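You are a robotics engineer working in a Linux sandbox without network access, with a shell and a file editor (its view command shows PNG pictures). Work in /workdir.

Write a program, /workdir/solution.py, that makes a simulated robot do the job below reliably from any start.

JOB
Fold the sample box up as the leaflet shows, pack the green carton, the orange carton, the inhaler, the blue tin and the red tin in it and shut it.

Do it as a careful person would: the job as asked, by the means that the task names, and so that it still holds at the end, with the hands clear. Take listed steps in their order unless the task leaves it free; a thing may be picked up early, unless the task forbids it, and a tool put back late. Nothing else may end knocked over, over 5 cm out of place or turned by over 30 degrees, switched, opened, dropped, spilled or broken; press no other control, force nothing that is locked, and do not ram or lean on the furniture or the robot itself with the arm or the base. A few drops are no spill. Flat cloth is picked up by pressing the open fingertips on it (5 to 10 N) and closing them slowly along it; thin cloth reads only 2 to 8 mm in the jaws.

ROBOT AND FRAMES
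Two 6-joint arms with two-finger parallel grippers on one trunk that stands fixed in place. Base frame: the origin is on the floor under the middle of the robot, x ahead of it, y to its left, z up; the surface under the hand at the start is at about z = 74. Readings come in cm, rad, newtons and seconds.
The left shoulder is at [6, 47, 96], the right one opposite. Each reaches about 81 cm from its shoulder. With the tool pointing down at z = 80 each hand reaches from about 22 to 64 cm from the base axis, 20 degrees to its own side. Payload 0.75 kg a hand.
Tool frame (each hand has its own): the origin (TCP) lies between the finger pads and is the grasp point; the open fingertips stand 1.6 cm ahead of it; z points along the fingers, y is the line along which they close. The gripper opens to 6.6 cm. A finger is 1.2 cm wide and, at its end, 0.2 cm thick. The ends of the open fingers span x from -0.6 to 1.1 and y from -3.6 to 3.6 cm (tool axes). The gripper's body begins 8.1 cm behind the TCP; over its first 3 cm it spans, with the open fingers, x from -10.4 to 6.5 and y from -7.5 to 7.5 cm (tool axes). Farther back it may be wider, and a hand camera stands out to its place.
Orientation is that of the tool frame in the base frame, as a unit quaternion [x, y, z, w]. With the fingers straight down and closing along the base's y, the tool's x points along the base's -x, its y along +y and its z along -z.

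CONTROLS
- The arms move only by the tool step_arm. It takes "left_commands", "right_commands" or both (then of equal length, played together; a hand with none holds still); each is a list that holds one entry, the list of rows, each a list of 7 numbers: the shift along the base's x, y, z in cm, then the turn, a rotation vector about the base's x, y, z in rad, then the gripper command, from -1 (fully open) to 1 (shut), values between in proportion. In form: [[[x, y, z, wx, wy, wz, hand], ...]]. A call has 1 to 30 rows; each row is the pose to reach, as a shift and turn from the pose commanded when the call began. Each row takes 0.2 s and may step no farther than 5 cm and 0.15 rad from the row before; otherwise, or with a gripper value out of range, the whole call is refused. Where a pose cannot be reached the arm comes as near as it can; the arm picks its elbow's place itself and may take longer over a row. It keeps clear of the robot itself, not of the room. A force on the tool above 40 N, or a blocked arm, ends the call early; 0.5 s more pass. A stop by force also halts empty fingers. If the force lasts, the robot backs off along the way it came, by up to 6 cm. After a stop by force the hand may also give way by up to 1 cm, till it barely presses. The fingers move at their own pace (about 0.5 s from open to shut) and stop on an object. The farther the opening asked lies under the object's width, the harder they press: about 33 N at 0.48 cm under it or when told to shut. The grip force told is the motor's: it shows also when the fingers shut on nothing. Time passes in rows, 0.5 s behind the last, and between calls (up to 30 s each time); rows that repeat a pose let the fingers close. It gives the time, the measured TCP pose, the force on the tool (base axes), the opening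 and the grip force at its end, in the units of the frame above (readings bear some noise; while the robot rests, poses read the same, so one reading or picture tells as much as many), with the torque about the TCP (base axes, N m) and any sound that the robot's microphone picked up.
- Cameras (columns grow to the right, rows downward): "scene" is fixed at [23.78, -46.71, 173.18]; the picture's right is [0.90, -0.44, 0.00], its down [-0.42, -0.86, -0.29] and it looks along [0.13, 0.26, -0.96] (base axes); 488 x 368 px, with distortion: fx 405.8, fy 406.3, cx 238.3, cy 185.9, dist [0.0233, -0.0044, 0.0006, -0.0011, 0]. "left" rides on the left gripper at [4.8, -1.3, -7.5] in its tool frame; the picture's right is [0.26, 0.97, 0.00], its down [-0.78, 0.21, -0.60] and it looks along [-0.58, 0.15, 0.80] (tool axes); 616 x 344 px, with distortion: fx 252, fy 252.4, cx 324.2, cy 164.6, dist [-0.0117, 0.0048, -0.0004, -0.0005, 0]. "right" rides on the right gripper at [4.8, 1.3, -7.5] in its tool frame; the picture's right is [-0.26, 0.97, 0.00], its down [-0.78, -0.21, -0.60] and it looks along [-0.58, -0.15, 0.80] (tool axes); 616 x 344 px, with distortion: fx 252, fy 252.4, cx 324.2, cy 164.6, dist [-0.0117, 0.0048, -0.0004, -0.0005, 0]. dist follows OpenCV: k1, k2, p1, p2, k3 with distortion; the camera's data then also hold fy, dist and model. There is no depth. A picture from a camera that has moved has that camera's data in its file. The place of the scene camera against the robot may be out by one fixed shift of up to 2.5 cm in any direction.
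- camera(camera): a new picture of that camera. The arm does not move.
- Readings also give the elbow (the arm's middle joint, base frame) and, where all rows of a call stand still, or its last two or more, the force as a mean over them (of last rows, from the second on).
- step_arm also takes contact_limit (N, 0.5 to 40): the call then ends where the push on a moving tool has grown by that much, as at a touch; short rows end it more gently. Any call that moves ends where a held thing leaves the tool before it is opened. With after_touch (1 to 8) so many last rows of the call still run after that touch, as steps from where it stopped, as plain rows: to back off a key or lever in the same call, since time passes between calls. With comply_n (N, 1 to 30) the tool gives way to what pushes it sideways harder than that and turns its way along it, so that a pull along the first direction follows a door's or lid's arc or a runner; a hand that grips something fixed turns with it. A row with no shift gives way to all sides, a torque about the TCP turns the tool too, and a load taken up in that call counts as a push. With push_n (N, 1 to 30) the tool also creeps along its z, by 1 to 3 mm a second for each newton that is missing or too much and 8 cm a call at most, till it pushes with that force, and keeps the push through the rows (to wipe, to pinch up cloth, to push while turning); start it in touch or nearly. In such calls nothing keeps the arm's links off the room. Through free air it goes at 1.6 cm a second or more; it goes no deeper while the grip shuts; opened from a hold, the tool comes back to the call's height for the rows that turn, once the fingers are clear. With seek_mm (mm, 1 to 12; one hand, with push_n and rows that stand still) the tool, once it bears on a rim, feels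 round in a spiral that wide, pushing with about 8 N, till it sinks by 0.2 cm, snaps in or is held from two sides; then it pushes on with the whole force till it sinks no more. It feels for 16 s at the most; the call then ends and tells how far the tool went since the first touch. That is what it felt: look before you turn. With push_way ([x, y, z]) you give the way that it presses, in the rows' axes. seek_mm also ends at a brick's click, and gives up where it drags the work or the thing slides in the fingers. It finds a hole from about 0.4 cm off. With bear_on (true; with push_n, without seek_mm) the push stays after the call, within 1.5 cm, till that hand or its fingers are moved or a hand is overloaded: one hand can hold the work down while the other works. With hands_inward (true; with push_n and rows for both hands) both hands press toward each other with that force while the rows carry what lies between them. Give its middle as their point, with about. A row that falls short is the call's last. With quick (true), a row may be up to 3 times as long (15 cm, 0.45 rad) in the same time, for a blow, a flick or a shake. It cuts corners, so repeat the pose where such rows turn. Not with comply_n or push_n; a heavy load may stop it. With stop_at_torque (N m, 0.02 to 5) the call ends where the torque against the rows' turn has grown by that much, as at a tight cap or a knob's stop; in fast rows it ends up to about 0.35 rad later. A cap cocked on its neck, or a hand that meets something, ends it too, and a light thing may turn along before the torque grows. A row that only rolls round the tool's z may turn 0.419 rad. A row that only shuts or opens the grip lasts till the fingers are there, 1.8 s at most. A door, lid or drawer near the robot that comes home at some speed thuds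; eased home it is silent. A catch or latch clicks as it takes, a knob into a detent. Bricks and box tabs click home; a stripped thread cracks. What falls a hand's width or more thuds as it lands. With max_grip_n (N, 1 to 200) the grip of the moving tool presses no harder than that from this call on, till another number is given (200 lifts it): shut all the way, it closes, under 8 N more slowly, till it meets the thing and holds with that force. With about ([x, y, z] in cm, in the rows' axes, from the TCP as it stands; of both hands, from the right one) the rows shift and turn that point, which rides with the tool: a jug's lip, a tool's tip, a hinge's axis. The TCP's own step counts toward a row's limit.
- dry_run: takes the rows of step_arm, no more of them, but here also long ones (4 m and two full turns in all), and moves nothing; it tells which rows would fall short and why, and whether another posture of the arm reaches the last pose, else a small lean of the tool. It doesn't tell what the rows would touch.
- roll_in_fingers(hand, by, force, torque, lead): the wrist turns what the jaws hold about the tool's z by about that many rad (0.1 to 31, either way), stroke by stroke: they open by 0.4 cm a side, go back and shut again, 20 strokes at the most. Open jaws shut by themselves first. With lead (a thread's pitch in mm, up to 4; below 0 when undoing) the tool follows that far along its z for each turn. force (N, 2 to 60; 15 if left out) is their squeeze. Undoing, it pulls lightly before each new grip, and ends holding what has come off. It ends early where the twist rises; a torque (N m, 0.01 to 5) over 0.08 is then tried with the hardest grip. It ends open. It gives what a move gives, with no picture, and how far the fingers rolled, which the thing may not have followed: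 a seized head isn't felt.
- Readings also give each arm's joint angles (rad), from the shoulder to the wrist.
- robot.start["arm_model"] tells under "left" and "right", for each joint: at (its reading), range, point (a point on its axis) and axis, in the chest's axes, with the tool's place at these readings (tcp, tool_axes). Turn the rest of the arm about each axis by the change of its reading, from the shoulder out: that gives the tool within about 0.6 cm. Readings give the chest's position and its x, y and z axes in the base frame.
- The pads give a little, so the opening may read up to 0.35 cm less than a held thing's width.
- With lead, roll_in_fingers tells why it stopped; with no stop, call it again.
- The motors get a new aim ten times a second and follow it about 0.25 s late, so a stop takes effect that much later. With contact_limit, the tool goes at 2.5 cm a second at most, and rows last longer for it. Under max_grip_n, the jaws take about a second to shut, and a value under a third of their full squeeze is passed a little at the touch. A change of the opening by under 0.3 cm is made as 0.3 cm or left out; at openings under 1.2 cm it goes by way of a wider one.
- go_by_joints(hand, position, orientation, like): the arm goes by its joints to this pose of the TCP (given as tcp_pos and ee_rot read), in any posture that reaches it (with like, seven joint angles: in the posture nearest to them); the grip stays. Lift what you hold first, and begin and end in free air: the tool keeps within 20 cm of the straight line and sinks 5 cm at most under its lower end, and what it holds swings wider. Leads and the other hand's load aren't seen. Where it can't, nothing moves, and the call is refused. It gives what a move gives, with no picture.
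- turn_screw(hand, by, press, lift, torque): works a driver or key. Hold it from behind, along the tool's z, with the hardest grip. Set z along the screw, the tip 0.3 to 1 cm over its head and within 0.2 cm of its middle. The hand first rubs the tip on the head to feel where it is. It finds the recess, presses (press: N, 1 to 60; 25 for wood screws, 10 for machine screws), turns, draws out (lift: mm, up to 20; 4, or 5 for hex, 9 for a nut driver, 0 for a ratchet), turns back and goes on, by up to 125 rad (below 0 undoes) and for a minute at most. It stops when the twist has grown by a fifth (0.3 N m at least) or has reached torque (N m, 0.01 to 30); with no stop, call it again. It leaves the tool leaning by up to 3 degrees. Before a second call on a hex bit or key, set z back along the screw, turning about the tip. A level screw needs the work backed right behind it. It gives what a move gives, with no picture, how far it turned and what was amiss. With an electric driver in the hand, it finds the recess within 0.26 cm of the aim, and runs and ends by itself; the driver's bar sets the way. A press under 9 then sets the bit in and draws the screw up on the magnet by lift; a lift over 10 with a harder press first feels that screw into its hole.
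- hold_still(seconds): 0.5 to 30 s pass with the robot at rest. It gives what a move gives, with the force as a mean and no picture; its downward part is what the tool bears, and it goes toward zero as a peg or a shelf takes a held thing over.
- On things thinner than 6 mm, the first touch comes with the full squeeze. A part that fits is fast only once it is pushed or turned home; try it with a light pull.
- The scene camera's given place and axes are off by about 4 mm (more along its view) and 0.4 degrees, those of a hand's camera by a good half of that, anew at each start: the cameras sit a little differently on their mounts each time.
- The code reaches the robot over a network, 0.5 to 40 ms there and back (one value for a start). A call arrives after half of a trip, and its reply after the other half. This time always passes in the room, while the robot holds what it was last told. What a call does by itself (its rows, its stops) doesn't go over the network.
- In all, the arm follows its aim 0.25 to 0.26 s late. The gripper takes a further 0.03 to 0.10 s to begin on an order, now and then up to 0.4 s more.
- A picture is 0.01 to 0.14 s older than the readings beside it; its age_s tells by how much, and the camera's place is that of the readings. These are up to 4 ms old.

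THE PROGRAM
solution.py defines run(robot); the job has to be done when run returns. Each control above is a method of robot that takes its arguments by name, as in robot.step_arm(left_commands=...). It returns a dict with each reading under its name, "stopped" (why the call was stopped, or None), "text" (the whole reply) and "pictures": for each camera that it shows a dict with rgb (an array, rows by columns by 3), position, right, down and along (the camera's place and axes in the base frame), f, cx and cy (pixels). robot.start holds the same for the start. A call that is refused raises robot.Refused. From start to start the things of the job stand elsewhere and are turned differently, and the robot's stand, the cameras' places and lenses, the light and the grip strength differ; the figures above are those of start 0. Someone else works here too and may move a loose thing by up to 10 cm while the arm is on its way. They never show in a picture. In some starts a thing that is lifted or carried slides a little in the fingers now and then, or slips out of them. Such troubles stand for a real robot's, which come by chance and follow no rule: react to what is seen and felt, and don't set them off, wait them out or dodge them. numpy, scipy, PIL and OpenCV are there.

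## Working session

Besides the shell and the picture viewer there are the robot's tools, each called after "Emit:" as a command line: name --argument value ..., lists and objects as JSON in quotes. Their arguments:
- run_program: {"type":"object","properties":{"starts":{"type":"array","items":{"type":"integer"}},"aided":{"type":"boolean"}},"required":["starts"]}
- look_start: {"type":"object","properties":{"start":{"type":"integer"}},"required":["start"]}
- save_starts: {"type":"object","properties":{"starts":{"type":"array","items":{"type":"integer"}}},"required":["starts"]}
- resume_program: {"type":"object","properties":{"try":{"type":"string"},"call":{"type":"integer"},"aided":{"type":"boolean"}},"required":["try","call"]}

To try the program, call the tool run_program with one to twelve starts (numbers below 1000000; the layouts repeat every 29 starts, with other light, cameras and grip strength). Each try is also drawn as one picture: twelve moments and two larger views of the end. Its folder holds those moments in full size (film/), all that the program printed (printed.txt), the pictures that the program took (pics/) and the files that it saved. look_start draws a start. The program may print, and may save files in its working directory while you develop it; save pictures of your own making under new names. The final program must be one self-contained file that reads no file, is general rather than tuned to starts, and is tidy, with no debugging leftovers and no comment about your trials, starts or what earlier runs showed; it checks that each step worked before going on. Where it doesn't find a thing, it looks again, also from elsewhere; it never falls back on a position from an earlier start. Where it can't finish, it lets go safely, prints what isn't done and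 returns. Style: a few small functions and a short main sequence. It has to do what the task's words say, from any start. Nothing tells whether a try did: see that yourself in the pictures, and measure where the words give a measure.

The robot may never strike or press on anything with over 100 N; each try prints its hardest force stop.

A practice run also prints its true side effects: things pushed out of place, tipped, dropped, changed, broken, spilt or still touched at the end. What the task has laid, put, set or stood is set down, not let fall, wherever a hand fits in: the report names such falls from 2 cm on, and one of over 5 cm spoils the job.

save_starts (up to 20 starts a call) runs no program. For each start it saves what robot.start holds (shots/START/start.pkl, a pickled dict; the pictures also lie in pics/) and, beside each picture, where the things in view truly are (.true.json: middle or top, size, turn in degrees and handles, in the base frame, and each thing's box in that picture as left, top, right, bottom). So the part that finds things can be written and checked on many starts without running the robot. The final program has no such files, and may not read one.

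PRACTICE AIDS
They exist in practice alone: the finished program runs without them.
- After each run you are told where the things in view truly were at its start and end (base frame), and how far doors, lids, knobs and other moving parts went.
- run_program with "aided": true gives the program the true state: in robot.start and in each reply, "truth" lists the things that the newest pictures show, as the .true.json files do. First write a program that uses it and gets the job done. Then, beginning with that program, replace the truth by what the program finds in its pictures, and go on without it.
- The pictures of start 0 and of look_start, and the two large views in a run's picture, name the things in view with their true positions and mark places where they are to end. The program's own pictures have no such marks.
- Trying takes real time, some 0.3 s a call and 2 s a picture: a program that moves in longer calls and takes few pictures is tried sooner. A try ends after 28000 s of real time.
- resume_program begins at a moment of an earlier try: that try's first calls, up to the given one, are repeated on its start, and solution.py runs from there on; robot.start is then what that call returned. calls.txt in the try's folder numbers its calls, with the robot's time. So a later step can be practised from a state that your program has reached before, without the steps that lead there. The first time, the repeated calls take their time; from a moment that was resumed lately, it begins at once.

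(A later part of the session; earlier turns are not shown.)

```bash
cd /workdir; cat src/p3.py
```

```text
# ---------------------------------------------------------------- pictures

CELL = 0.25     # of the maps that pictures are laid out on


def pixels(pic, q):
    depth = np.maximum(q[..., 2], 1e-3)
    x, y = q[..., 0] / depth, q[..., 1] / depth
    k1, k2, p1, p2 = pic.get('dist', np.zeros(4))[:4]
    r = np.minimum(x * x + y * y, 4)
    d = 1 + k1 * r + k2 * r * r
    return np.stack([pic['f'] * (x * d + 2 * p1 * x * y + p2 * (r + 2 * x * x)) + pic['cx'],
                     pic.get('fy', pic['f']) * (y * d + p1 * (r + 2 * y * y) + 2 * p2 * x * y) + pic['cy']], -1)


def inside(pic, px, margin):
    return ((px > margin) & (px < np.array(pic['rgb'].shape[1::-1]) - 1 - margin)).all(-1)


def grown(mask, size):
    return cv2.dilate(mask.astype(np.uint8), np.ones((size, size))) > 0


class View:
    """A picture, balanced so that the table is grey, and where it shows card (1), table (-1) or neither."""

    def __init__(self, name, pic, belief):
        self.name, self.pic, self.belief = name, pic, belief
        u, _, v = np.linalg.svd(np.array([pic['right'], pic['down'], pic['along']]).T)
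        self.given = pose(u @ v, pic['position'])
        rgb = cv2.GaussianBlur(pic['rgb'].astype(np.float32), (0, 0), 0.8) + 6
        if name not in belief.tint:
            belief.tint[name] = self.table_colour(rgb)
        rgb /= belief.tint[name]
        rgb /= np.percentile(rgb.max(2), 85)
        brown, light = np.log(rgb[..., 0] / rgb[..., 2]), rgb.max(2)
        dark = ((light < 0.5) & (brown < 0.15) | (light < 0.2)).astype(np.uint8)
        self.dark = grown(cv2.morphologyEx(dark, cv2.MORPH_OPEN, np.ones((5, 5))), 7)
        self.card = np.clip(brown / 0.08 - 1.9, np.clip(4 - light / 0.15, -1, 0), 1) * ~grown(dark, 3)
        self.layers = np.dstack([brown, np.log(rgb.mean(2)), self.dark])
        self.brown, self.light, self.green = self.layers[..., 0], light, np.log(rgb[..., 1] / rgb[..., 2]) - brown / 2

    def table_colour(self, rgb):
        """The scene camera sees the table itself; for a hand's camera the colour is told from the blank's."""
        middle, half = ((32, -15, TABLE), 15) if self.name == 'scene' else (self.belief.box()[:3, 3], 8)
        patch = np.vstack([self.map(rgb, middle + Y * y, half) for y in ((-30, 0, 30) if self.name == 'scene' else [0])]).reshape(-1, 3)
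        patch = patch[patch.mean(1) > 0.6 * np.percentile(rgb.mean(2), 90)]
        need(len(patch), 'the table is not to be seen')
        if self.name != 'scene':
            return np.median(patch, 0) / (1.15, 1, 0.835)
        brown = np.log(patch[:, 0] / patch[:, 2])
        return np.median(patch[brown < np.percentile(brown, 15) + 0.12], 0)

    def camera(self, x=None):
        """Where the camera truly was."""
        x, C = self.belief.x if x is None else x, self.given
        if self.name in SIGN:
            sign = SIGN[self.name]
            q = ik(sign, C @ inv(MOUNT[self.name]))
            C = fk(sign, q + x[Belief.JOINTS[self.name]]) @ inv(fk(sign, q)) @ C
        return C @ twist(x[Belief.CAMERA[self.name]])

    def sample(self, layer, points):
        px = np.clip(pixels(self.pic, at(inv(self.camera()), points)), -9, 999).astype(np.float32)
        return cv2.remap(layer.astype(np.float32), px, None, cv2.INTER_LINEAR)

    def map(self, layer, middle, half):
        """A layer of the picture, laid out on the level square about a point."""
        s = np.arange(-half, half + 0.01, CELL)
        return self.sample(layer, np.stack(np.meshgrid(s, s, 0), -1)[:, :, 0] + middle)


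def silhouette(bodies, eye, middle, half):
    """What convex bodies cover of such a map, seen from the eye."""
    mask = np.zeros([int(2 * half / CELL) + 1] * 2, np.uint8)
    for P in bodies:
        P = eye + (P - eye) * (eye[2] - middle[2]) / np.maximum(eye[2] - P[:, 2:], 2)
        cv2.fillConvexPoly(mask, cv2.convexHull((((P - middle)[:, :2] + half) / CELL * 8).astype(np.int32)), 1, shift=3)
    return mask.astype(np.float32)


def seek(views, layers, paint, T, half, span, turns):
    """Slide and turn a template from T till it covers the most evidence. Gives the pose and that area."""
    middle, best = T[:3, 3], (T, -np.inf)
    maps = [(view.map(layer, middle, half + span), view.camera()[:3, 3]) for view, layer in zip(views, layers)]
    for yaw in turns:
        turned, score = T @ lying(0, 0, yaw, 0), 0
        for evidence, eye in maps:
            template = paint(lambda *bodies: silhouette([at(turned, P) for P in bodies], eye, middle, half))
            score = score + cv2.matchTemplate(evidence, template, cv2.TM_CCORR)
        _, top, _, cell = cv2.minMaxLoc(score * CELL ** 2)
        if top > best[1]:
            best = shift(*np.array(cell) * CELL - span, 0) @ turned, top
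    return best


def match(layers, px, n, kind, width, reach):
    """Search along each normal. Gives the offset, whether an edge was found, and whether the place is in view."""
    s = np.arange(-reach - 4, reach + 4.01, 0.5)
    profile = 0
    for o in (-1.5, 0, 1.5):
        m = (px[:, None] + (n[:, None] * s[:, None] + n[:, None, ::-1] * (-o, o)) * width[:, None, None]).astype(np.float32)
        profile = profile + cv2.remap(layers, m, None, cv2.INTER_LINEAR, borderValue=(0, 0, 9)) / 3

    def tap(channel, *offsets):
        return np.array([profile[:, 8 + k:len(s) - 8 + k, channel] for k in offsets])
    flanks = tap(1, -7, 7)
    e = np.choose(kind[:, None], [(tap(0, -3, -2) - tap(0, 2, 3)).mean(0) / 0.1, np.abs(tap(1, -2) - tap(1, 2))[0] / 0.06,
                                  ((flanks.min(0) + flanks.mean(0)) / 2 - tap(1, 0)[0]) / 0.035])
    hidden, s = tap(2, -3, 0, 3).sum(0) > 0.01, s[8:-8]
    peak = (e >= np.roll(e, 1, 1)) & (e > np.roll(e, -1, 1)) & (e > 1) & ~hidden
    score = peak * np.minimum(e, 3) * np.exp(-0.85 * (s / reach) ** 2)
    j, r = score[:, 1:-1].argmax(1) + 1, np.arange(len(px))
    a, b, c = e[r, j - 1], e[r, j], e[r, j + 1]
    seen = ~hidden[:, len(s) // 2]
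    return (s[j] + 0.25 * np.clip((a - c) / np.minimum(a - 2 * b + c, -1e-6), -1, 1)) * width, (score[r, j] > 0) & seen, seen


# ---------------------------------------------------------------- what is known: calibration, box pose, crease angles

class Belief:
    """A Kalman filter over joint offsets, camera mounts, the box's pose and its crease angles."""
    JOINTS = {'right': slice(0, 6), 'left': slice(12, 18)}
    CAMERA = {'right': slice(6, 12), 'left': slice(18, 24), 'scene': slice(24, 30)}
    BOX, ANGLES = slice(30, 33), slice(33, 33 + len(NAMES))

    def __init__(self):
        self.forget()

    def forget(self):
        arm = np.r_[np.array([1, 0.6, 0.6, 2, 1.5, 2.5]) * DEG, [0.3 * DEG] * 3, [0.3] * 3]
        sd = np.r_[arm, arm, [0.5 * DEG] * 3, [1.5] * 3, np.full(3 + len(NAMES), 1e-4)]
        self.x, self.P, self.tint = np.zeros(len(sd)), np.diag(sd ** 2), {}

    def reset(self, index, value, sd):
        self.P[index, :] = self.P[:, index] = 0
        self.x[index], self.P[index, index] = value, sd ** 2

    def place(self, B, sd):
        for k, (value, s) in enumerate(((B[0, 3], sd), (B[1, 3], sd), (heading(B) * DEG, sd / 20))):
            self.reset(self.BOX.start + k, value, s)

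    def expect(self, name, degrees, sd):
        self.reset(self.ANGLES.start + NAMES.index(name), degrees * DEG, sd * DEG)

    def angle(self, name):
        return self.x[self.ANGLES][NAMES.index(name)] / DEG

    def box(self, x=None):
        b = (self.x if x is None else x)[self.BOX]
        return lying(b[0], b[1], b[2] / DEG)

    def frames(self, angles={}):
        return panel_frames([angles.get(name, self.angle(name)) * DEG for name in NAMES])

    def bodies(self, angles={}):
        return [at(T, slab) for T, slab in zip(self.frames(angles), EDGES.slabs)]

    def fit(self, views, reaches, start=None):
        """Fit the card's edges to pictures. Gives, for each edge point in view, its panel and whether it was met."""
        size = len(self.x)
        play = np.concatenate([np.repeat([0.08 * DEG, 0.04] if v.name in SIGN else [0.01 * DEG, 0.01], 3) for v in views])
        W = np.diag(np.r_[np.zeros(size), play ** -2.])
        W[:size, :size] = inv(self.P)
        x0 = np.r_[self.x, 0 * play]
        x, A = x0.copy(), np.zeros((len(views), 6, len(x0)))
        if start is not None:
            x[self.BOX] = *start[:2, 3], heading(start) * DEG

        def eye(i, x):
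            return inv(self.box(x)) @ views[i].camera(x) @ twist(x[size + 6 * i:][:6])
        for i, view in enumerate(views):
            back = inv(eye(i, x))
            for k in np.r_[self.JOINTS.get(view.name, []), self.CAMERA[view.name], self.BOX, size + 6 * i + np.arange(6)]:
                D = back @ eye(i, x + 1e-5 * (np.arange(len(x)) == k))
                A[i, :, int(k)] = np.array([D[2, 1], D[0, 2], D[1, 0], *D[:3, 3]]) / 1e-5
        for reach in reaches:
            rows = []
            for i, view in enumerate(views):
                px, n, kind, width, by_camera, by_angle, panel = EDGES.visible(view.pic, eye(i, x), x[self.ANGLES])
                J = by_camera @ A[i]
                J[:, self.ANGLES] = by_angle
                if len(px):
                    rows.append((J, kind, width, panel, *match(view.layers, px, n, kind, width, reach)))
            need(rows, 'the box is out of sight')
            J, kind, width, panel, offset, found, seen = map(np.concatenate, zip(*rows))
            dx = np.zeros(len(x))
            for k in range(5):
                sd = max(0.7, reach / (2 + k)) * np.sqrt(width)
                w = (found & ((kind == OUTLINE) | (reach <= 10))) / (1 + ((offset - J @ dx) / sd) ** 2) ** 2 / (4 * sd ** 2)
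                H = J.T @ (J * w[:, None]) + W
                dx = np.linalg.solve(H, J.T @ (w * offset) - W @ (x - x0))
            x += dx
        P = inv(H)[:size, :size]
        self.x, self.P = x[:size], (P + P.T) / 2
        return panel[seen], (found & (np.abs(offset - J @ dx) < 1.5 * np.sqrt(width)))[seen]


# ---------------------------------------------------------------- finding things

DRAWINGS = np.array([(22.2, -15, 2, 4.5), (22.2, -5, 1.7, 4.5), (22.2, 5.2, 1.8, 4.4), (21.4, 15.3, 2.1, 4.6),
                     (13.6, -15.1, 3.6, 3.8), (13.1, -5.4, 3.4, 2.6), (13.3, 4.9, 2.7, 2.6), (13.8, 15.1, 2.3, 4.5),
                     (4.9, 10.1, 3.7, 4), (4.5, -10, 4, 3.2)])       # on the leaflet: up, left, half height, half width


def block(x, y, z):
    return np.array(list(product(x, y, z)), float)


def disc(radius, z):
    return np.array([(*polar(angle, radius), height) for angle in range(0, 360, 20) for height in z])


BOARD = block((-8, 8), (-14, 14), (-0.9, 0))


def find_blank(views, belief, B, span, turns):
    """The pose of the box near B, by its silhouette, and the area of card that this covers."""
    bodies = belief.bodies()
    return seek(views, [v.card for v in views], lambda draw: draw(*bodies), B, 36, span, turns)


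def find_angle(views, belief, name, guess):
    """The angle of a crease, by the box's silhouette."""
    B, angles = belief.box(), np.arange(-3, 125, 3.)
    middle = at(B, (0, -6, 0))
    maps = [(view.map(view.card, middle, 36), view.camera()[:3, 3]) for view in views]
    score = -0.002 * (angles - guess) ** 2
    for k, angle in enumerate(angles):
        bodies = [at(B, P) for P in belief.bodies({name: angle})]
        score[k] += sum(np.vdot(card, silhouette(bodies, eye, middle, 36)) for card, eye in maps) * CELL ** 2
    return angles[score.argmax()]


def find_leaflet(views):
    """The frame on the table under the middle of the leaflet's lower edge, x toward its back; None if unseen."""
    layers = [np.where(view.dark, 0, 1 + np.clip(view.brown, -0.1, 0.2)) for view in views]

    def rate(frames, flat):
        points, score = at(frames, np.c_[flat[:, 0] * 0.5, flat[:, 1], 0.8 + flat[:, 0] * 0.866]), 0
        for view, layer in zip(views, layers):
            value = view.sample(layer, points).reshape(len(frames), len(DRAWINGS), 2, -1)
            contrast = (value[:, :, 0] - value[:, :, 1]).mean(2) - value.std(3).mean(2)
            score = score + (np.maximum(contrast, 0) * (value.min((2, 3)) > 0.8)).sum(1)
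        return score

    def best(frames, directions):
        ring = np.array([polar(a, r) for r in (0.6, 1.35) for a in directions])
        flat = (DRAWINGS[:, None, :2] + DRAWINGS[:, None, 2:] * ring).reshape(-1, 2)
        score = batched(lambda some: rate(some, flat), frames)
        return frames[score.argmax()], score.max()
    T, _ = best(lying(*lattice(np.arange(41, 72, 1.2), np.arange(-50, 5, 1.6), np.arange(-33, 34, 3))), (45, 135, 225, 315))
    for step in (0.4, 0.15):
        s = np.arange(-4, 5) * step
        T, score = best(T @ lying(*lattice(s, s, 2.5 * s), 0), range(0, 360, 30))
    return T, score


def find_board(views):
    """The pose of the top of the blue-grey board that the samples lie on."""
    def paint(draw):
        return 2 * draw(BOARD) - grown(draw(BOARD), 13)
    layers = [np.clip(-v.brown / 0.05 - 2.4, -1, 1) * np.clip(v.light / 0.1 - 3, 0, 1) * (v.brown < 0.45) * (v.green > -0.08)
              * ((v.light < 0.8) | (v.brown > -0.06)) for v in views]
    T = lying(47, 15, 0, TABLE + 0.9)
    for span, turns in ((22, range(0, 180, 6)), (2, range(-5, 6))):
        T, area = seek(views, layers, paint, T, 19, span, turns)
    return T, area


def find_edge(views):
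    """How far ahead the table begins."""
    light = np.max([view.map(view.light, (30, -15, TABLE), 20) for view in views if view.name == 'scene'], 0)
    return 10 + CELL * np.argmax(np.percentile(light, 60, axis=0) > 0.6)


class Sample:
    """A thing to pack: its hue, its parts and white label, where and how wide it is gripped, and its place in the box."""

    def __init__(self, name, hue, parts, label, grip, width, slot):
        self.name, self.hue, self.parts, self.label = name, np.array(hue), parts, label
        self.grip, self.width, self.slot, self.round = grip, width, slot, not label
        self.points = np.vstack(parts + label)

    def layers(self, view):
        """Where a picture shows this thing's colour or another, where white, and where its colour alone."""
        along, across = np.tensordot([self.hue, self.hue[::-1] * (-1, 1)], [view.brown + 0.15, view.green], 1) / norm(self.hue)
        colour = np.clip(np.minimum(along / norm(self.hue) - 0.35, 0.04 + 0.2 * along - np.abs(across)) / 0.12, 0, 1) * (view.light > 0.15)
        white = np.clip(view.light / 0.1 - 8, -1, 1) * (np.hypot(view.brown + 0.12, view.green) < 0.25)
        return np.dstack([colour - 0.3 * (1 - colour), white - colour, colour])

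    def paint(self, draw):
        body, label = draw(*self.parts), draw(*self.label)
        return np.dstack([np.maximum(body - label, 0), 0.3 * label, body - grown(body, 9)])

    def find(self, view, T, span, room):
        """Its pose within `span` of T, and how well it shows there (about 1 at best)."""
        layers = [self.layers(view)]
        for span, turns in ((span, range(0, 360, 15)), (1.5, range(-12, 13, 2))):
            T = lying(*T[:2, 3], heading(T), room.floor(T[:3, 3]))
            T, area = seek([view], layers, self.paint, T, 8, span, [0] if self.round else turns)
        whole = inside(view.pic, pixels(view.pic, at(inv(view.camera()) @ T, self.points)), 3).all()
        return T, area / np.prod(np.ptp(self.points, axis=0)[:2]) * (whole and room.before_leaflet(T[:3, 3]) > 0)


SAMPLES = (
    Sample('green carton', (-0.15, 0.38), [block((-3.1, 3.1), (-1.8, 1.8), (0, 1.8))], [block((-3.1, 3.1), (-1.7, 0.2), [1.8])],
           (0, 0), 3.6, (4.7, 1.5)),
    Sample('orange carton', (1.6, 0.1), [block((-2.8, 2.8), (-1.6, 1.6), (0, 1.8))], [block((-2.8, 2.8), (-1.5, 0.1), [1.8])],
           (0, 0), 3.2, (0.2, 1.5)),
    Sample('inhaler', (-0.28, -0.42), [block((-3.55, 2), (-2, 0.4), (0, 1.9)), block((-3.55, -1.7), (0, 2), (0.2, 1.7))],
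           [block((-1.3, 1.7), (-1.4, -0.2), [1.9]), block((2.1, 3.55), (-1.5, -0.1), [1.3])], (0, -0.8), 2.4, (-4.6, 1.3)),
    Sample('blue tin', (-0.75, -0.08), [disc(1.9, (0, 1.8))], [], (0, 0), 3.8, (2.6, -4)),
    Sample('red tin', (0.9, -0.38), [disc(1.7, (0, 1.8))], [], (0, 0), 3.4, (-2.4, -4.3)))
```

```bash
cd /workdir; cat src/p4.py src/p5.py
```

```text
# ---------------------------------------------------------------- moving

OPEN, TIP = 6.6, np.array([0.2, 0, 1.6])
DOWN = np.diag([-1., 1, -1])
HULL = np.array([*product([0.2], (-3.5, 3.5), [1.6]), *product((-2.5, 2.5), (-7.5, 7.5), (-8.1, -10.5)),
                 *product((6.5, -10.4), (-2.5, 2.5), (-8.1, -12)), *product((-4.5, 4.5), (-4.5, 4.5), [-22])])
SAG = np.array([0.145, 0.145, 0.145, 0.6, 0.45, 0.6]) * DEG     # a joint's give, for each N m of the arm's weight
SOFT = np.array([0.19, 0.19, 0.19, 0.6, 0.5, 0.6]) * DEG        # and for each N m of a push
STICK = np.array([0.13, 0.22, 0.25, 0.2, 0.24, 0.19]) * DEG     # what friction holds back without load
RUB = np.array([0.05, 0.09, 0.055, 0.1, 0.1, 0.1]) * DEG        # and for each N m


def loads(sign, q, push, finger):
    """The joints' torques from the arm's weight, and from a push of the fingertip that lies `finger` along y."""
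    F = [shift(6, -47 * sign, 96)] + chain(sign, q)
    p = np.array([T[:3, 3] for T in F])
    axes = np.array([T[:3, :3] @ axis for T, axis in zip(F, (Z * sign, Y, Y, Z * sign, Y, Z * sign))])

    def torques(last, point, force):
        return (axes * np.cross(point - p[:6], force)).sum(1) * (np.arange(6) <= last) / 100
    weight = torques(1, p[1:3].mean(0), -7.8 * Z) + torques(2, p[2:4].mean(0), -7.8 * Z)
    return weight + torques(5, at(F[6], -11 * Z), -8.3 * Z), torques(5, at(F[6], TIP + finger * Y), -push)


class Arm:
    """Moves the true tool along poses, leading each joint by what its give and its friction hold back."""

    def __init__(self, robot, belief, side):
        self.robot, self.belief, self.side, self.sign = robot, belief, side, SIGN[side]
        self.reading, self.width = robot.start, robot.start[side + '_gripper_width']
        self.wanted, self.drag, self.push = self.joints(), np.zeros(6), np.zeros(3)
        self.aim = fk(self.sign, self.wanted - SAG * loads(self.sign, self.wanted, self.push, 0)[0])
        self.crept, self.clicks = False, 0

    def joints(self):
        return np.delete(self.reading[self.side + '_joint angles'], 2)

    def offsets(self):
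        return self.belief.x[Belief.JOINTS[self.side]]

    def pose(self):
        return fk(self.sign, self.joints() + self.offsets())

    @property
    def goal(self):
        return fk(self.sign, self.wanted + self.offsets())

    def opening(self):
        return self.reading[self.side + '_gripper_width']

    def rows(self, stops, speed, push, finger, free):
        """For each row: the pose to command, the opening, the joint angles meant, and the state of their friction."""
        rows, A, w0, drag, pushed = [], self.goal, self.width, self.drag, self.push
        q0 = self.joints() if free else self.wanted
        for stop in stops:
            B, w1 = stop if isinstance(stop, tuple) else (A, stop) if np.isscalar(stop) else (stop, w0)
            d, r = B[:3, 3] - A[:3, 3], rotvec(B[:3, :3] @ A[:3, :3].T)
            for f in fractions(max(norm(d) / (0.2 * speed), norm(r) / min(0.13, 0.02 * speed), norm(push - pushed) / 10,
                                   abs(w1 - w0) / (0.2 * speed))):
                q = ik(self.sign, between(A, B, f)) - self.offsets()
                weight, load = loads(self.sign, q, pushed + (push - pushed) * f, finger)
                lead = -SOFT * load if push.any() else q - q0
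                drag, q0 = np.clip(drag + lead / (0.1 * DEG), -1, 1), q
                aim = fk(self.sign, q - SAG * weight - SOFT * load + drag * (STICK + RUB * np.abs(weight)))
                last = rows[-1][0] if rows else self.aim
                far = max(norm(aim[:3, 3] - last[:3, 3]) / 4.8, norm(rotvec(aim[:3, :3] @ last[:3, :3].T)) / 0.14)
                rows += [(between(last, aim, g), w0 + (w1 - w0) * f, q, drag) for g in fractions(far)]
            A, w0, pushed = B, w1, push
        return rows

    def move(self, *stops, speed=12, push=(0, 0, 0), finger=0, free=False, rest=0, holding=False, **options):
        """Go through the stops: poses, openings, or (pose, opening). Fails if the robot stops short."""
        push = np.array(push, float)
        rows = self.rows(stops, speed, push, finger, free)
        rows += rows[-1:] * max(rest, int(rows[-1][1] != (rows[-2][1] if rows[1:] else self.width)))
        rows = [(T, w, q, drag) for (T, _, q, drag), w in zip(rows, [self.width] + [row[1] for row in rows])]
        while rows:
            part, rows = rows[:30], rows[30:]
            commands = [[*(T[:3, 3] - self.aim[:3, 3]), *rotvec(T[:3, :3] @ self.aim[:3, :3].T),
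                         float(np.clip(1 - 2 * w / OPEN, -1, 1))] for T, w, _, _ in part]
            self.reading = self.robot.step_arm(**{self.side + '_commands': [commands]}, **options)
            (self.aim, self.width, self.wanted, self.drag), self.push = part[-1], push
            self.clicks += self.reading.get('heard', '').count('click')
            stopped = self.reading['stopped']
            if stopped or 'out of reach' in self.reading['text']:
                self.wanted, self.push = self.joints(), np.zeros(3)
                self.aim = fk(self.sign, self.wanted - (0 if stopped else SAG * loads(self.sign, self.wanted, self.push, 0)[0]))
                slipped = re.search(r'row (\d+).*left the tool', stopped or '')
                need(slipped and not holding)
                rows = part[max(0, min(int(slipped[1]), len(part)) - 2):] + rows
        self.crept |= 'push_n' in options
        if free:
            read, meant = fk(self.sign, self.joints()), fk(self.sign, self.wanted)
            miss = np.clip(read[:3, 3] - meant[:3, 3], -1.5, 1.5) * (0.35, 0.35, 0.9 if self.crept else 0.35)
            self.aim = pose(self.aim[:3, :3] @ rot(0.35 * rotvec(meant[:3, :3].T @ read[:3, :3])), self.aim[:3, 3] + miss)
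            self.crept = False

    def press(self, *stops, force=13, rub=0, **options):
        """Move while bearing down on the table; rub is the push that it takes to slide."""
        self.move(*stops, push=rub - (force + 2) * Z, push_n=force, push_way=[0, 0, -1], **options)

    def land(self, T, finger=0):
        """Let the fingertips sink gently onto what lies under them at T."""
        self.move(shift(0, 0, 0.7) @ T, free=True)
        self.press(self.goal, force=4, finger=finger, rest=4)
        self.aim, self.wanted = shift(0, 0, -0.7) @ self.aim, ik(self.sign, T) - self.offsets()

    def follow(self, *stops, tries=2, speed=6, **options):
        """Move against a load, leaning into it by as much as the tool trails."""
        for _ in range(tries):
            self.move(*stops, speed=speed, **options)
            miss, stops = fk(self.sign, self.joints())[:3, 3] - fk(self.sign, self.wanted)[:3, 3], (self.goal,)
            if norm(miss) < 0.15:
                break
            self.aim = shift(*miss * min(0.7, 0.4 / norm(miss))) @ self.aim

    def settle(self, tolerance=0.2):
        """In free air: correct till the tool is where it is meant to be."""
        for _ in range(4):
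            if norm(self.pose()[:3, 3] - self.goal[:3, 3]) < tolerance:
                break
            self.move(self.goal, free=True)

    def route(self, T, over, start=None):
        """Up till the hand is `over` the table, across while rolling the way the wrist can, and down to T."""
        def raised(P):
            return shift(0, 0, max(0, TABLE + over - at(P, HULL)[:, 2].min())) @ P
        A, B = raised(self.goal if start is None else start), raised(T)
        qa, qb = ik(self.sign, A), ik(self.sign, B)
        return [raised(pose(fk(self.sign, qa + (qb - qa) * f)[:3, :3], between(A, B, f)[:3, 3])) for f in np.linspace(0, 1, 5)] + [T]

    def travel(self, T, width=OPEN, over=9.5, **options):
        way = self.route(T, over)
        self.move(way[0], *[(P, width) for P in way[1:]], free=True, speed=20, **options)

    def let_go(self, rise=8):
        """Open a little and lift the hand from wherever it has got to."""
        self.width = self.opening()
        self.move((self.pose(), min(OPEN, self.width + 1.5)), max_grip_n=200)
        self.move(shift(0, 0, 1.5) @ self.pose())
        self.move(shift(0, 0, rise) @ self.goal, free=True)


class Room:
    """What stands about: the robot's platform, the table's near edge, the leaflet, the board and the loose samples."""

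    def __init__(self):
        self.edge, self.leaflet, self.things = 0, lying(46, -22, 0), {}

    def before_leaflet(self, P):
        x, y, z = np.moveaxis(at(inv(self.leaflet), P), -1, 0)
        return np.max([np.maximum(z - 0.8, 0) * 0.5 - x * 0.866, np.abs(y) - 23, z - 28], 0)

    def gap(self, P):
        """About how far points are from all of that."""
        gap = self.before_leaflet(P)
        for T, points in self.things.values():
            Q = at(inv(T), P)
            gap = np.minimum(gap, np.maximum(points.min(0) - Q, Q - points.max(0)).max(-1))
        return gap

    def floor(self, p):
        return TABLE + (0.9 if (np.abs(at(inv(self.things['board'][0]), p))[:2] < (8, 14)).all() else 0.15)

    def for_hand(self, sign, T):
        """The room, in cm, that an arm has to spare along a run of tool poses (the last axis of the batch)."""
        P, q, tip = at(T, HULL), ik(sign, T), T[..., :3, 3]
        jump = np.abs(np.diff(q, axis=-2, prepend=q[..., :1, :])).max(-1)
        return np.min([self.gap(P).min(-1), np.maximum(P[..., 0] - 18, P[..., 2] - 85).min(-1),
                       np.maximum(P[..., 0] - self.edge - 1, 9 * (P[..., 2] - TABLE - 0.6)).min(-1),
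                       59.1 - norm(wrist(sign, T), axis=-1), np.hypot(tip[..., 0] - 6, tip[..., 1] + 47 * sign) - 27,
                       15 * (np.minimum(q - LIMITS[0], LIMITS[1] - q)[..., [0, 1, 3, 4, 5]].min(-1) - 0.06),
                       15 * (q[..., 4] - 0.12), 15 * (np.pi - jump)], 0).min(-1)

    def for_box(self, B, points):
        """The room that the box has to spare at B."""
        P = at(B, points)
        platform = P[..., 0] - np.where(P[..., 2] > TABLE + 2, 17, 11)
        return np.minimum(np.minimum(self.gap(P), platform).min(-1), B[..., 0, 3] - self.edge - 3)


# ---------------------------------------------------------------- looking, and making room for a step

SIDES = (1, -1)


def tool(z, y, tip, offset=0):
    """The tool pose whose fingers point along z and close along y; tip lies `offset` along y from between their ends."""
    z = unit(z)
    y = unit(y - z * (z @ y))
    R = np.array([np.cross(y, z), y, z]).T
    return pose(R, tip - R @ (TIP + Y * offset))


def jaws(side, tilt, width, x, z=CARD, lean=0):
    """The hand with one fingertip at (x, 0, z) and the other `width` from it, `tilt` degrees above the x axis."""
    c, s = polar(tilt)
    return tool((s, -np.tan(lean * DEG), -c), -side * np.array([c, 0, s]), np.array([x, 0, z]), side * width / 2)


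def crease(name, along=0):
    """The frame on the table at a flat panel's crease, x pointing outward."""
    _, point, axis, _ = PANELS[name]
    out = np.cross(Z, axis)
    return pose(np.array([out, np.cross(Z, out), Z]).T, np.array([*point, 0.]) + np.abs(axis) * along)


class Stance:
    """The ways in which an arm can do a step, each given by its extreme tool poses in the box frame."""

    def __init__(self, side, poses, *choices, slack=0):
        self.side, self.choices, self.slack = side, list(product(*choices)), slack
        self.poses = np.array([poses(*choice) for choice in self.choices])

    def keep(self, wanted):
        self.choices, self.poses = [choice for choice, ok in zip(self.choices, wanted) if ok], self.poses[wanted]

    def room(self, room, B):
        return room.for_hand(SIGN[self.side], B[..., None, None, :, :] @ self.poses) + self.slack

    def spare(self, room, places):
        return batched(lambda B: self.room(room, B).max(-1), places)


class Job:
    """The arms, and what is known of the box and the room."""

    def __init__(self, robot):
        self.robot, self.belief, self.room = robot, Belief(), Room()
        self.right, self.left = Arm(robot, self.belief, 'right'), Arm(robot, self.belief, 'left')
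        self.angle, self.box, self.locked, self.views, self.seen = self.belief.angle, self.belief.box, False, [], {}

    def view(self, name):
        return View(name, self.robot.camera(camera=name)['pictures'][name], self.belief)

    def park(self, arm):
        """Out of the other arm's way, with the camera on the box."""
        x, y = self.box()[:2, 3]
        if arm is self.left:
            arm.travel(pose(rot(X * -15 * DEG) @ rot(Z * -80 * DEG) @ DOWN, (30, y + 37, 98)), over=14)
        else:
            arm.travel(pose(rot(Z * 85 * DEG) @ DOWN, (33, y - 30, 101)), over=22)

    def overlook(self, arm, point, height=15):
        """Hold the hand upright where its camera sees this point of the box."""
        R, point = rot(Z * heading(arm.goal @ pose(DOWN)) * DEG) @ DOWN, at(self.box(), point)
        home = np.array([6 - point[0], -47 * arm.sign - point[1], 0])
        places = np.array([pose(R, (*point[:2], TABLE + height) + R[:, 0] * back + unit(home) * nearer)
                           for nearer in (0, 4, 8, -4, 12) for back in (9, 5, 0)])
        arm.travel(places[np.minimum(self.room.for_hand(arm.sign, places[:, None]), 1).argmax()])

    def look(self, guesses={}):
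        """Find the box again; guesses are the likely angles of the creases that were just worked on."""
        belief = self.belief
        self.views = views = [self.view(name) for name in ('scene', 'left', 'right')]
        for name in NAMES:
            if name in guesses or abs(self.angle(name)) > 1:
                belief.expect(name, guesses.get(name, self.angle(name)), 0.5 if self.locked and name in LOCKED else 3)
        for span, turns in ((12, range(-24, 25, 4)), (1, range(-2, 3))):
            belief.place(find_blank(views, belief, self.box(), span, turns)[0], 0.4)
            for name, guess in guesses.items():
                belief.expect(name, find_angle(views, belief, name, guess), 6)
        return belief.fit(views, (7, 5, 4, 3, 3))

    def points(self):
        F = self.belief.frames()[EDGES.panel[::5]]
        return at(F, EDGES.point[::5, None])[:, 0]

    def choose(self, stance):
        """The way of doing a step that has room and needs the least roll of the wrist."""
        arm = getattr(self, stance.side)
        roll = np.abs(ik(arm.sign, self.box() @ stance.poses[:, 0])[:, 5] - arm.joints()[5])
        score = np.minimum(stance.room(self.room, self.box()), 1.5) - 0.05 * roll - 0.02 * np.arange(len(roll))
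        return stance.choices[score.argmax()]

    def make_room(self, *stances, later=()):
        """Carry the box to where these steps have room, and the later ones too if that can be."""
        for _ in range(2):
            walls = [name for name in ('far side', 'near side') if self.angle(name) > 65]
            now = min(stance.room(self.room, self.box()).max() for stance in stances)
            plan = walls and now < 0.3 and plan_carry(self, walls, stances, later, now)
            if not plan:
                return
            carry(self, *plan)
            self.look()

    def attempts(self, count, what, done, act, guesses=dict):
        """Act till a step is done. After a failed move the hands let go, and the box is looked at anew."""
        for _ in range(count):
            if done():
                return
            try:
                act()
            except Failed:
                self.release()
                self.look(guesses())
        need(done(), what)

    def release(self):
        for arm in (self.left, self.right):
            for _ in range(3):
                try:
                    if at(arm.pose(), HULL)[:, 2].min() < TABLE + 9:
                        arm.let_go()
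                    break
                except Failed:
                    pass


def grips(job, walls):
    """Poses in the box frame for pinching a side wall."""
    return np.array([crease(name, along) @ jaws(side, 0, 0, 2.6 * np.cos(job.angle(name) * DEG), 2.6)
                     for name in walls for along in (0, -2.5) for side in SIDES])


def plan_carry(job, walls, stances, later, now):
    """The grip and the way to the best place for the box; None if no place is better than the present one."""
    room, start, points, G = job.room, job.box(), job.points(), grips(job, walls)
    B = lying(*lattice(np.arange(24, 47), np.arange(-33, -3, 1.5), np.arange(-35, 36, 5)))
    free = batched(lambda some: room.for_box(some, points), B)
    B, free = B[free > 0.3], free[free > 0.3]
    spare = np.min([stance.spare(room, B) for stance in stances] + [free + 1], 0)
    keep = spare > max(now + 0.3, min(spare.max() - 1.5, 0.6))
    if not keep.any():
        return None
    B, free, spare = B[keep], free[keep], spare[keep]
    score = 3 * np.minimum(spare, 2.2) + 0.3 * np.minimum(free, 3) - 0.02 * np.abs(heading(B) - heading(start))
    score -= 0.03 * norm(B[:, :2, 3] - start[:2, 3], axis=1)
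    for stance in later:
        ahead = stance.spare(room, B)
        score += 0.5 * np.clip(ahead, -2, 2.2) + (ahead > 0.8)
    for goal in B[np.argsort(-score)[:200]]:
        for via in (between(start, goal, 0.5), lying(goal[0, 3], start[1, 3], heading(goal)),
                    lying(start[0, 3], goal[1, 3], heading(start))):
            way = np.array([between(P, Q, f) for P, Q in ((start, via), (via, goal)) for f in fractions(5)])
            hand = room.for_hand(1, np.r_[[start], way][None] @ G[:, None])
            if room.for_box(way, points).min() > min(0.2, room.for_box(start, points) - 0.2) and hand.max() > -1:
                return G[np.minimum(hand, 2).argmax()], via, goal


def carry(job, grip, via, goal):
    """Pinch a side wall and slide the box over the table."""
    arm, start = job.right, job.box()
    job.belief.place(max(start, goal, key=lambda B: B[1, 3]), 1)
    job.park(job.left)
    job.belief.place(start, 1)
    arm.travel(shift(0, 0, 3.5) @ start @ grip, 3)
    arm.move(start @ grip, 0, max_grip_n=200)
    arm.move(via @ grip, goal @ grip, speed=8, holding=True)
    job.belief.place(goal, 1)
    arm.move(3, shift(0, 0, 4) @ goal @ grip, free=True)
    job.overlook(arm, (0, 0, 0))


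# ---------------------------------------------------------------- the survey at the start

def viewpoints(job, arm, count, rng):
    """Move the arm through varied poses from which its camera sees the blank."""
    for _ in range(20000):
        R = rot((*rng.uniform(-0.6, 0.6, 2) * (1 if arm is job.right else 1.5), 0)) @ rot(Z * rng.uniform(-1.7, 1.7)) @ DOWN
        sight = R @ (-0.42, -0.15 * arm.sign, 0.9)
        target = at(job.box(), (*rng.uniform(-6, 6, 2), 0)) + Y * (6 if arm is job.left else -2)
        T = pose(R, target - sight * rng.uniform(22, 30) - R @ MOUNT[arm.side][:3, 3])
        turned = norm(rotvec(R @ arm.goal[:3, :3].T))
        if sight[2] < -0.7 and 0.6 < turned < 1.5 and at(T, HULL)[:, 2].min() > TABLE + 8:
            way = np.array(arm.route(T, 8))
            if job.room.for_hand(arm.sign, way[-1:]) > 3 and job.room.for_hand(arm.sign, way[2:]) > 0:
                arm.travel(T, over=8)
                count -= 1
                yield job.view(arm.side)
        if not count:
            return


def calibrate(job, rng):
    """Find the blank and calibrate the arms and cameras on its edges. Gives the views; none if it was hidden or moved."""
    belief = job.belief
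    belief.forget()
    job.left.travel(pose(DOWN, (30, 26, 100) + rng.uniform(-2, 2, 3)), over=20)
    job.right.travel(pose(rot(Z * 70 * DEG) @ DOWN, (32, -48, 102) + rng.uniform(-2, 2, 3)), over=20)
    views = [job.view('scene')]
    B, area = find_blank(views, belief, lying(35, -18, 0), 22, range(-45, 46, 5))
    if area < 300:
        return []
    belief.place(B, 4)
    job.room.leaflet = shift(-2, 0, 0) @ find_leaflet(views)[0]
    belief.fit(views, (10, 7, 4, 3), find_blank(views, belief, B, 5, range(-6, 7, 2))[0])
    for arm, count in ((job.right, 8), (job.left, 6)):
        for view in viewpoints(job, arm, count, rng):
            belief.fit([view], (14, 10, 7, 4, 3, 3), find_blank([view], belief, job.box(), 6, range(-8, 9, 2))[0])
            views.append(view)
        job.park(arm)
        views += [job.view('scene'), job.view(arm.side)]
    first, last = (find_blank([view], belief, job.box(), 12, range(-24, 25, 2))[0] for view in (views[0], views[-2]))
    return views if norm(first[:3, 3] - last[:3, 3]) + 0.2 * abs(heading(first) - heading(last)) < 1.2 else []


def searches(job, T):
    """The latest views, and then the left hand's and the scene's from above T and from other places over the table."""
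    yield from sorted(job.views, key=lambda view: view.name != 'left')
    for p in (T[:2, 3], (45, 15), job.box()[:2, 3], (50, 0), (32, 20)):
        job.overlook(job.left, at(inv(job.box()), (*p, TABLE)), 22)
        job.views = [job.view('left'), job.view('scene')]
        yield from job.views


def locate(job, sample):
    """Find a sample, first near where it was last seen."""
    last = job.seen.get(sample.name, job.room.things['board'][0])
    for k, view in enumerate(searches(job, last)):
        T, quality = sample.find(view, last if k < 5 else lying(45, 0, 0), 15 if k < 5 else 35, job.room)
        if quality > 0.17:
            job.seen[sample.name] = T
            return T
    raise Failed(f'the {sample.name} is not to be seen')


def survey(job):
    """Find the blank, the table's edge, the leaflet, the board and the samples."""
    room, rng = job.room, np.random.default_rng(1)
    views = calibrate(job, rng) or calibrate(job, rng) or calibrate(job, rng)
    need(views, 'the blank is not to be seen')
    room.edge, room.leaflet = find_edge(views), find_leaflet(views)[0]
    job.views = [view for view in views if view.name == 'scene'] + views[-1:]
    room.things['board'] = find_board(job.views)[0], BOARD
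    for sample in SAMPLES:
        room.things[sample.name] = locate(job, sample), sample.points
    job.park(job.left)
    job.look()
```

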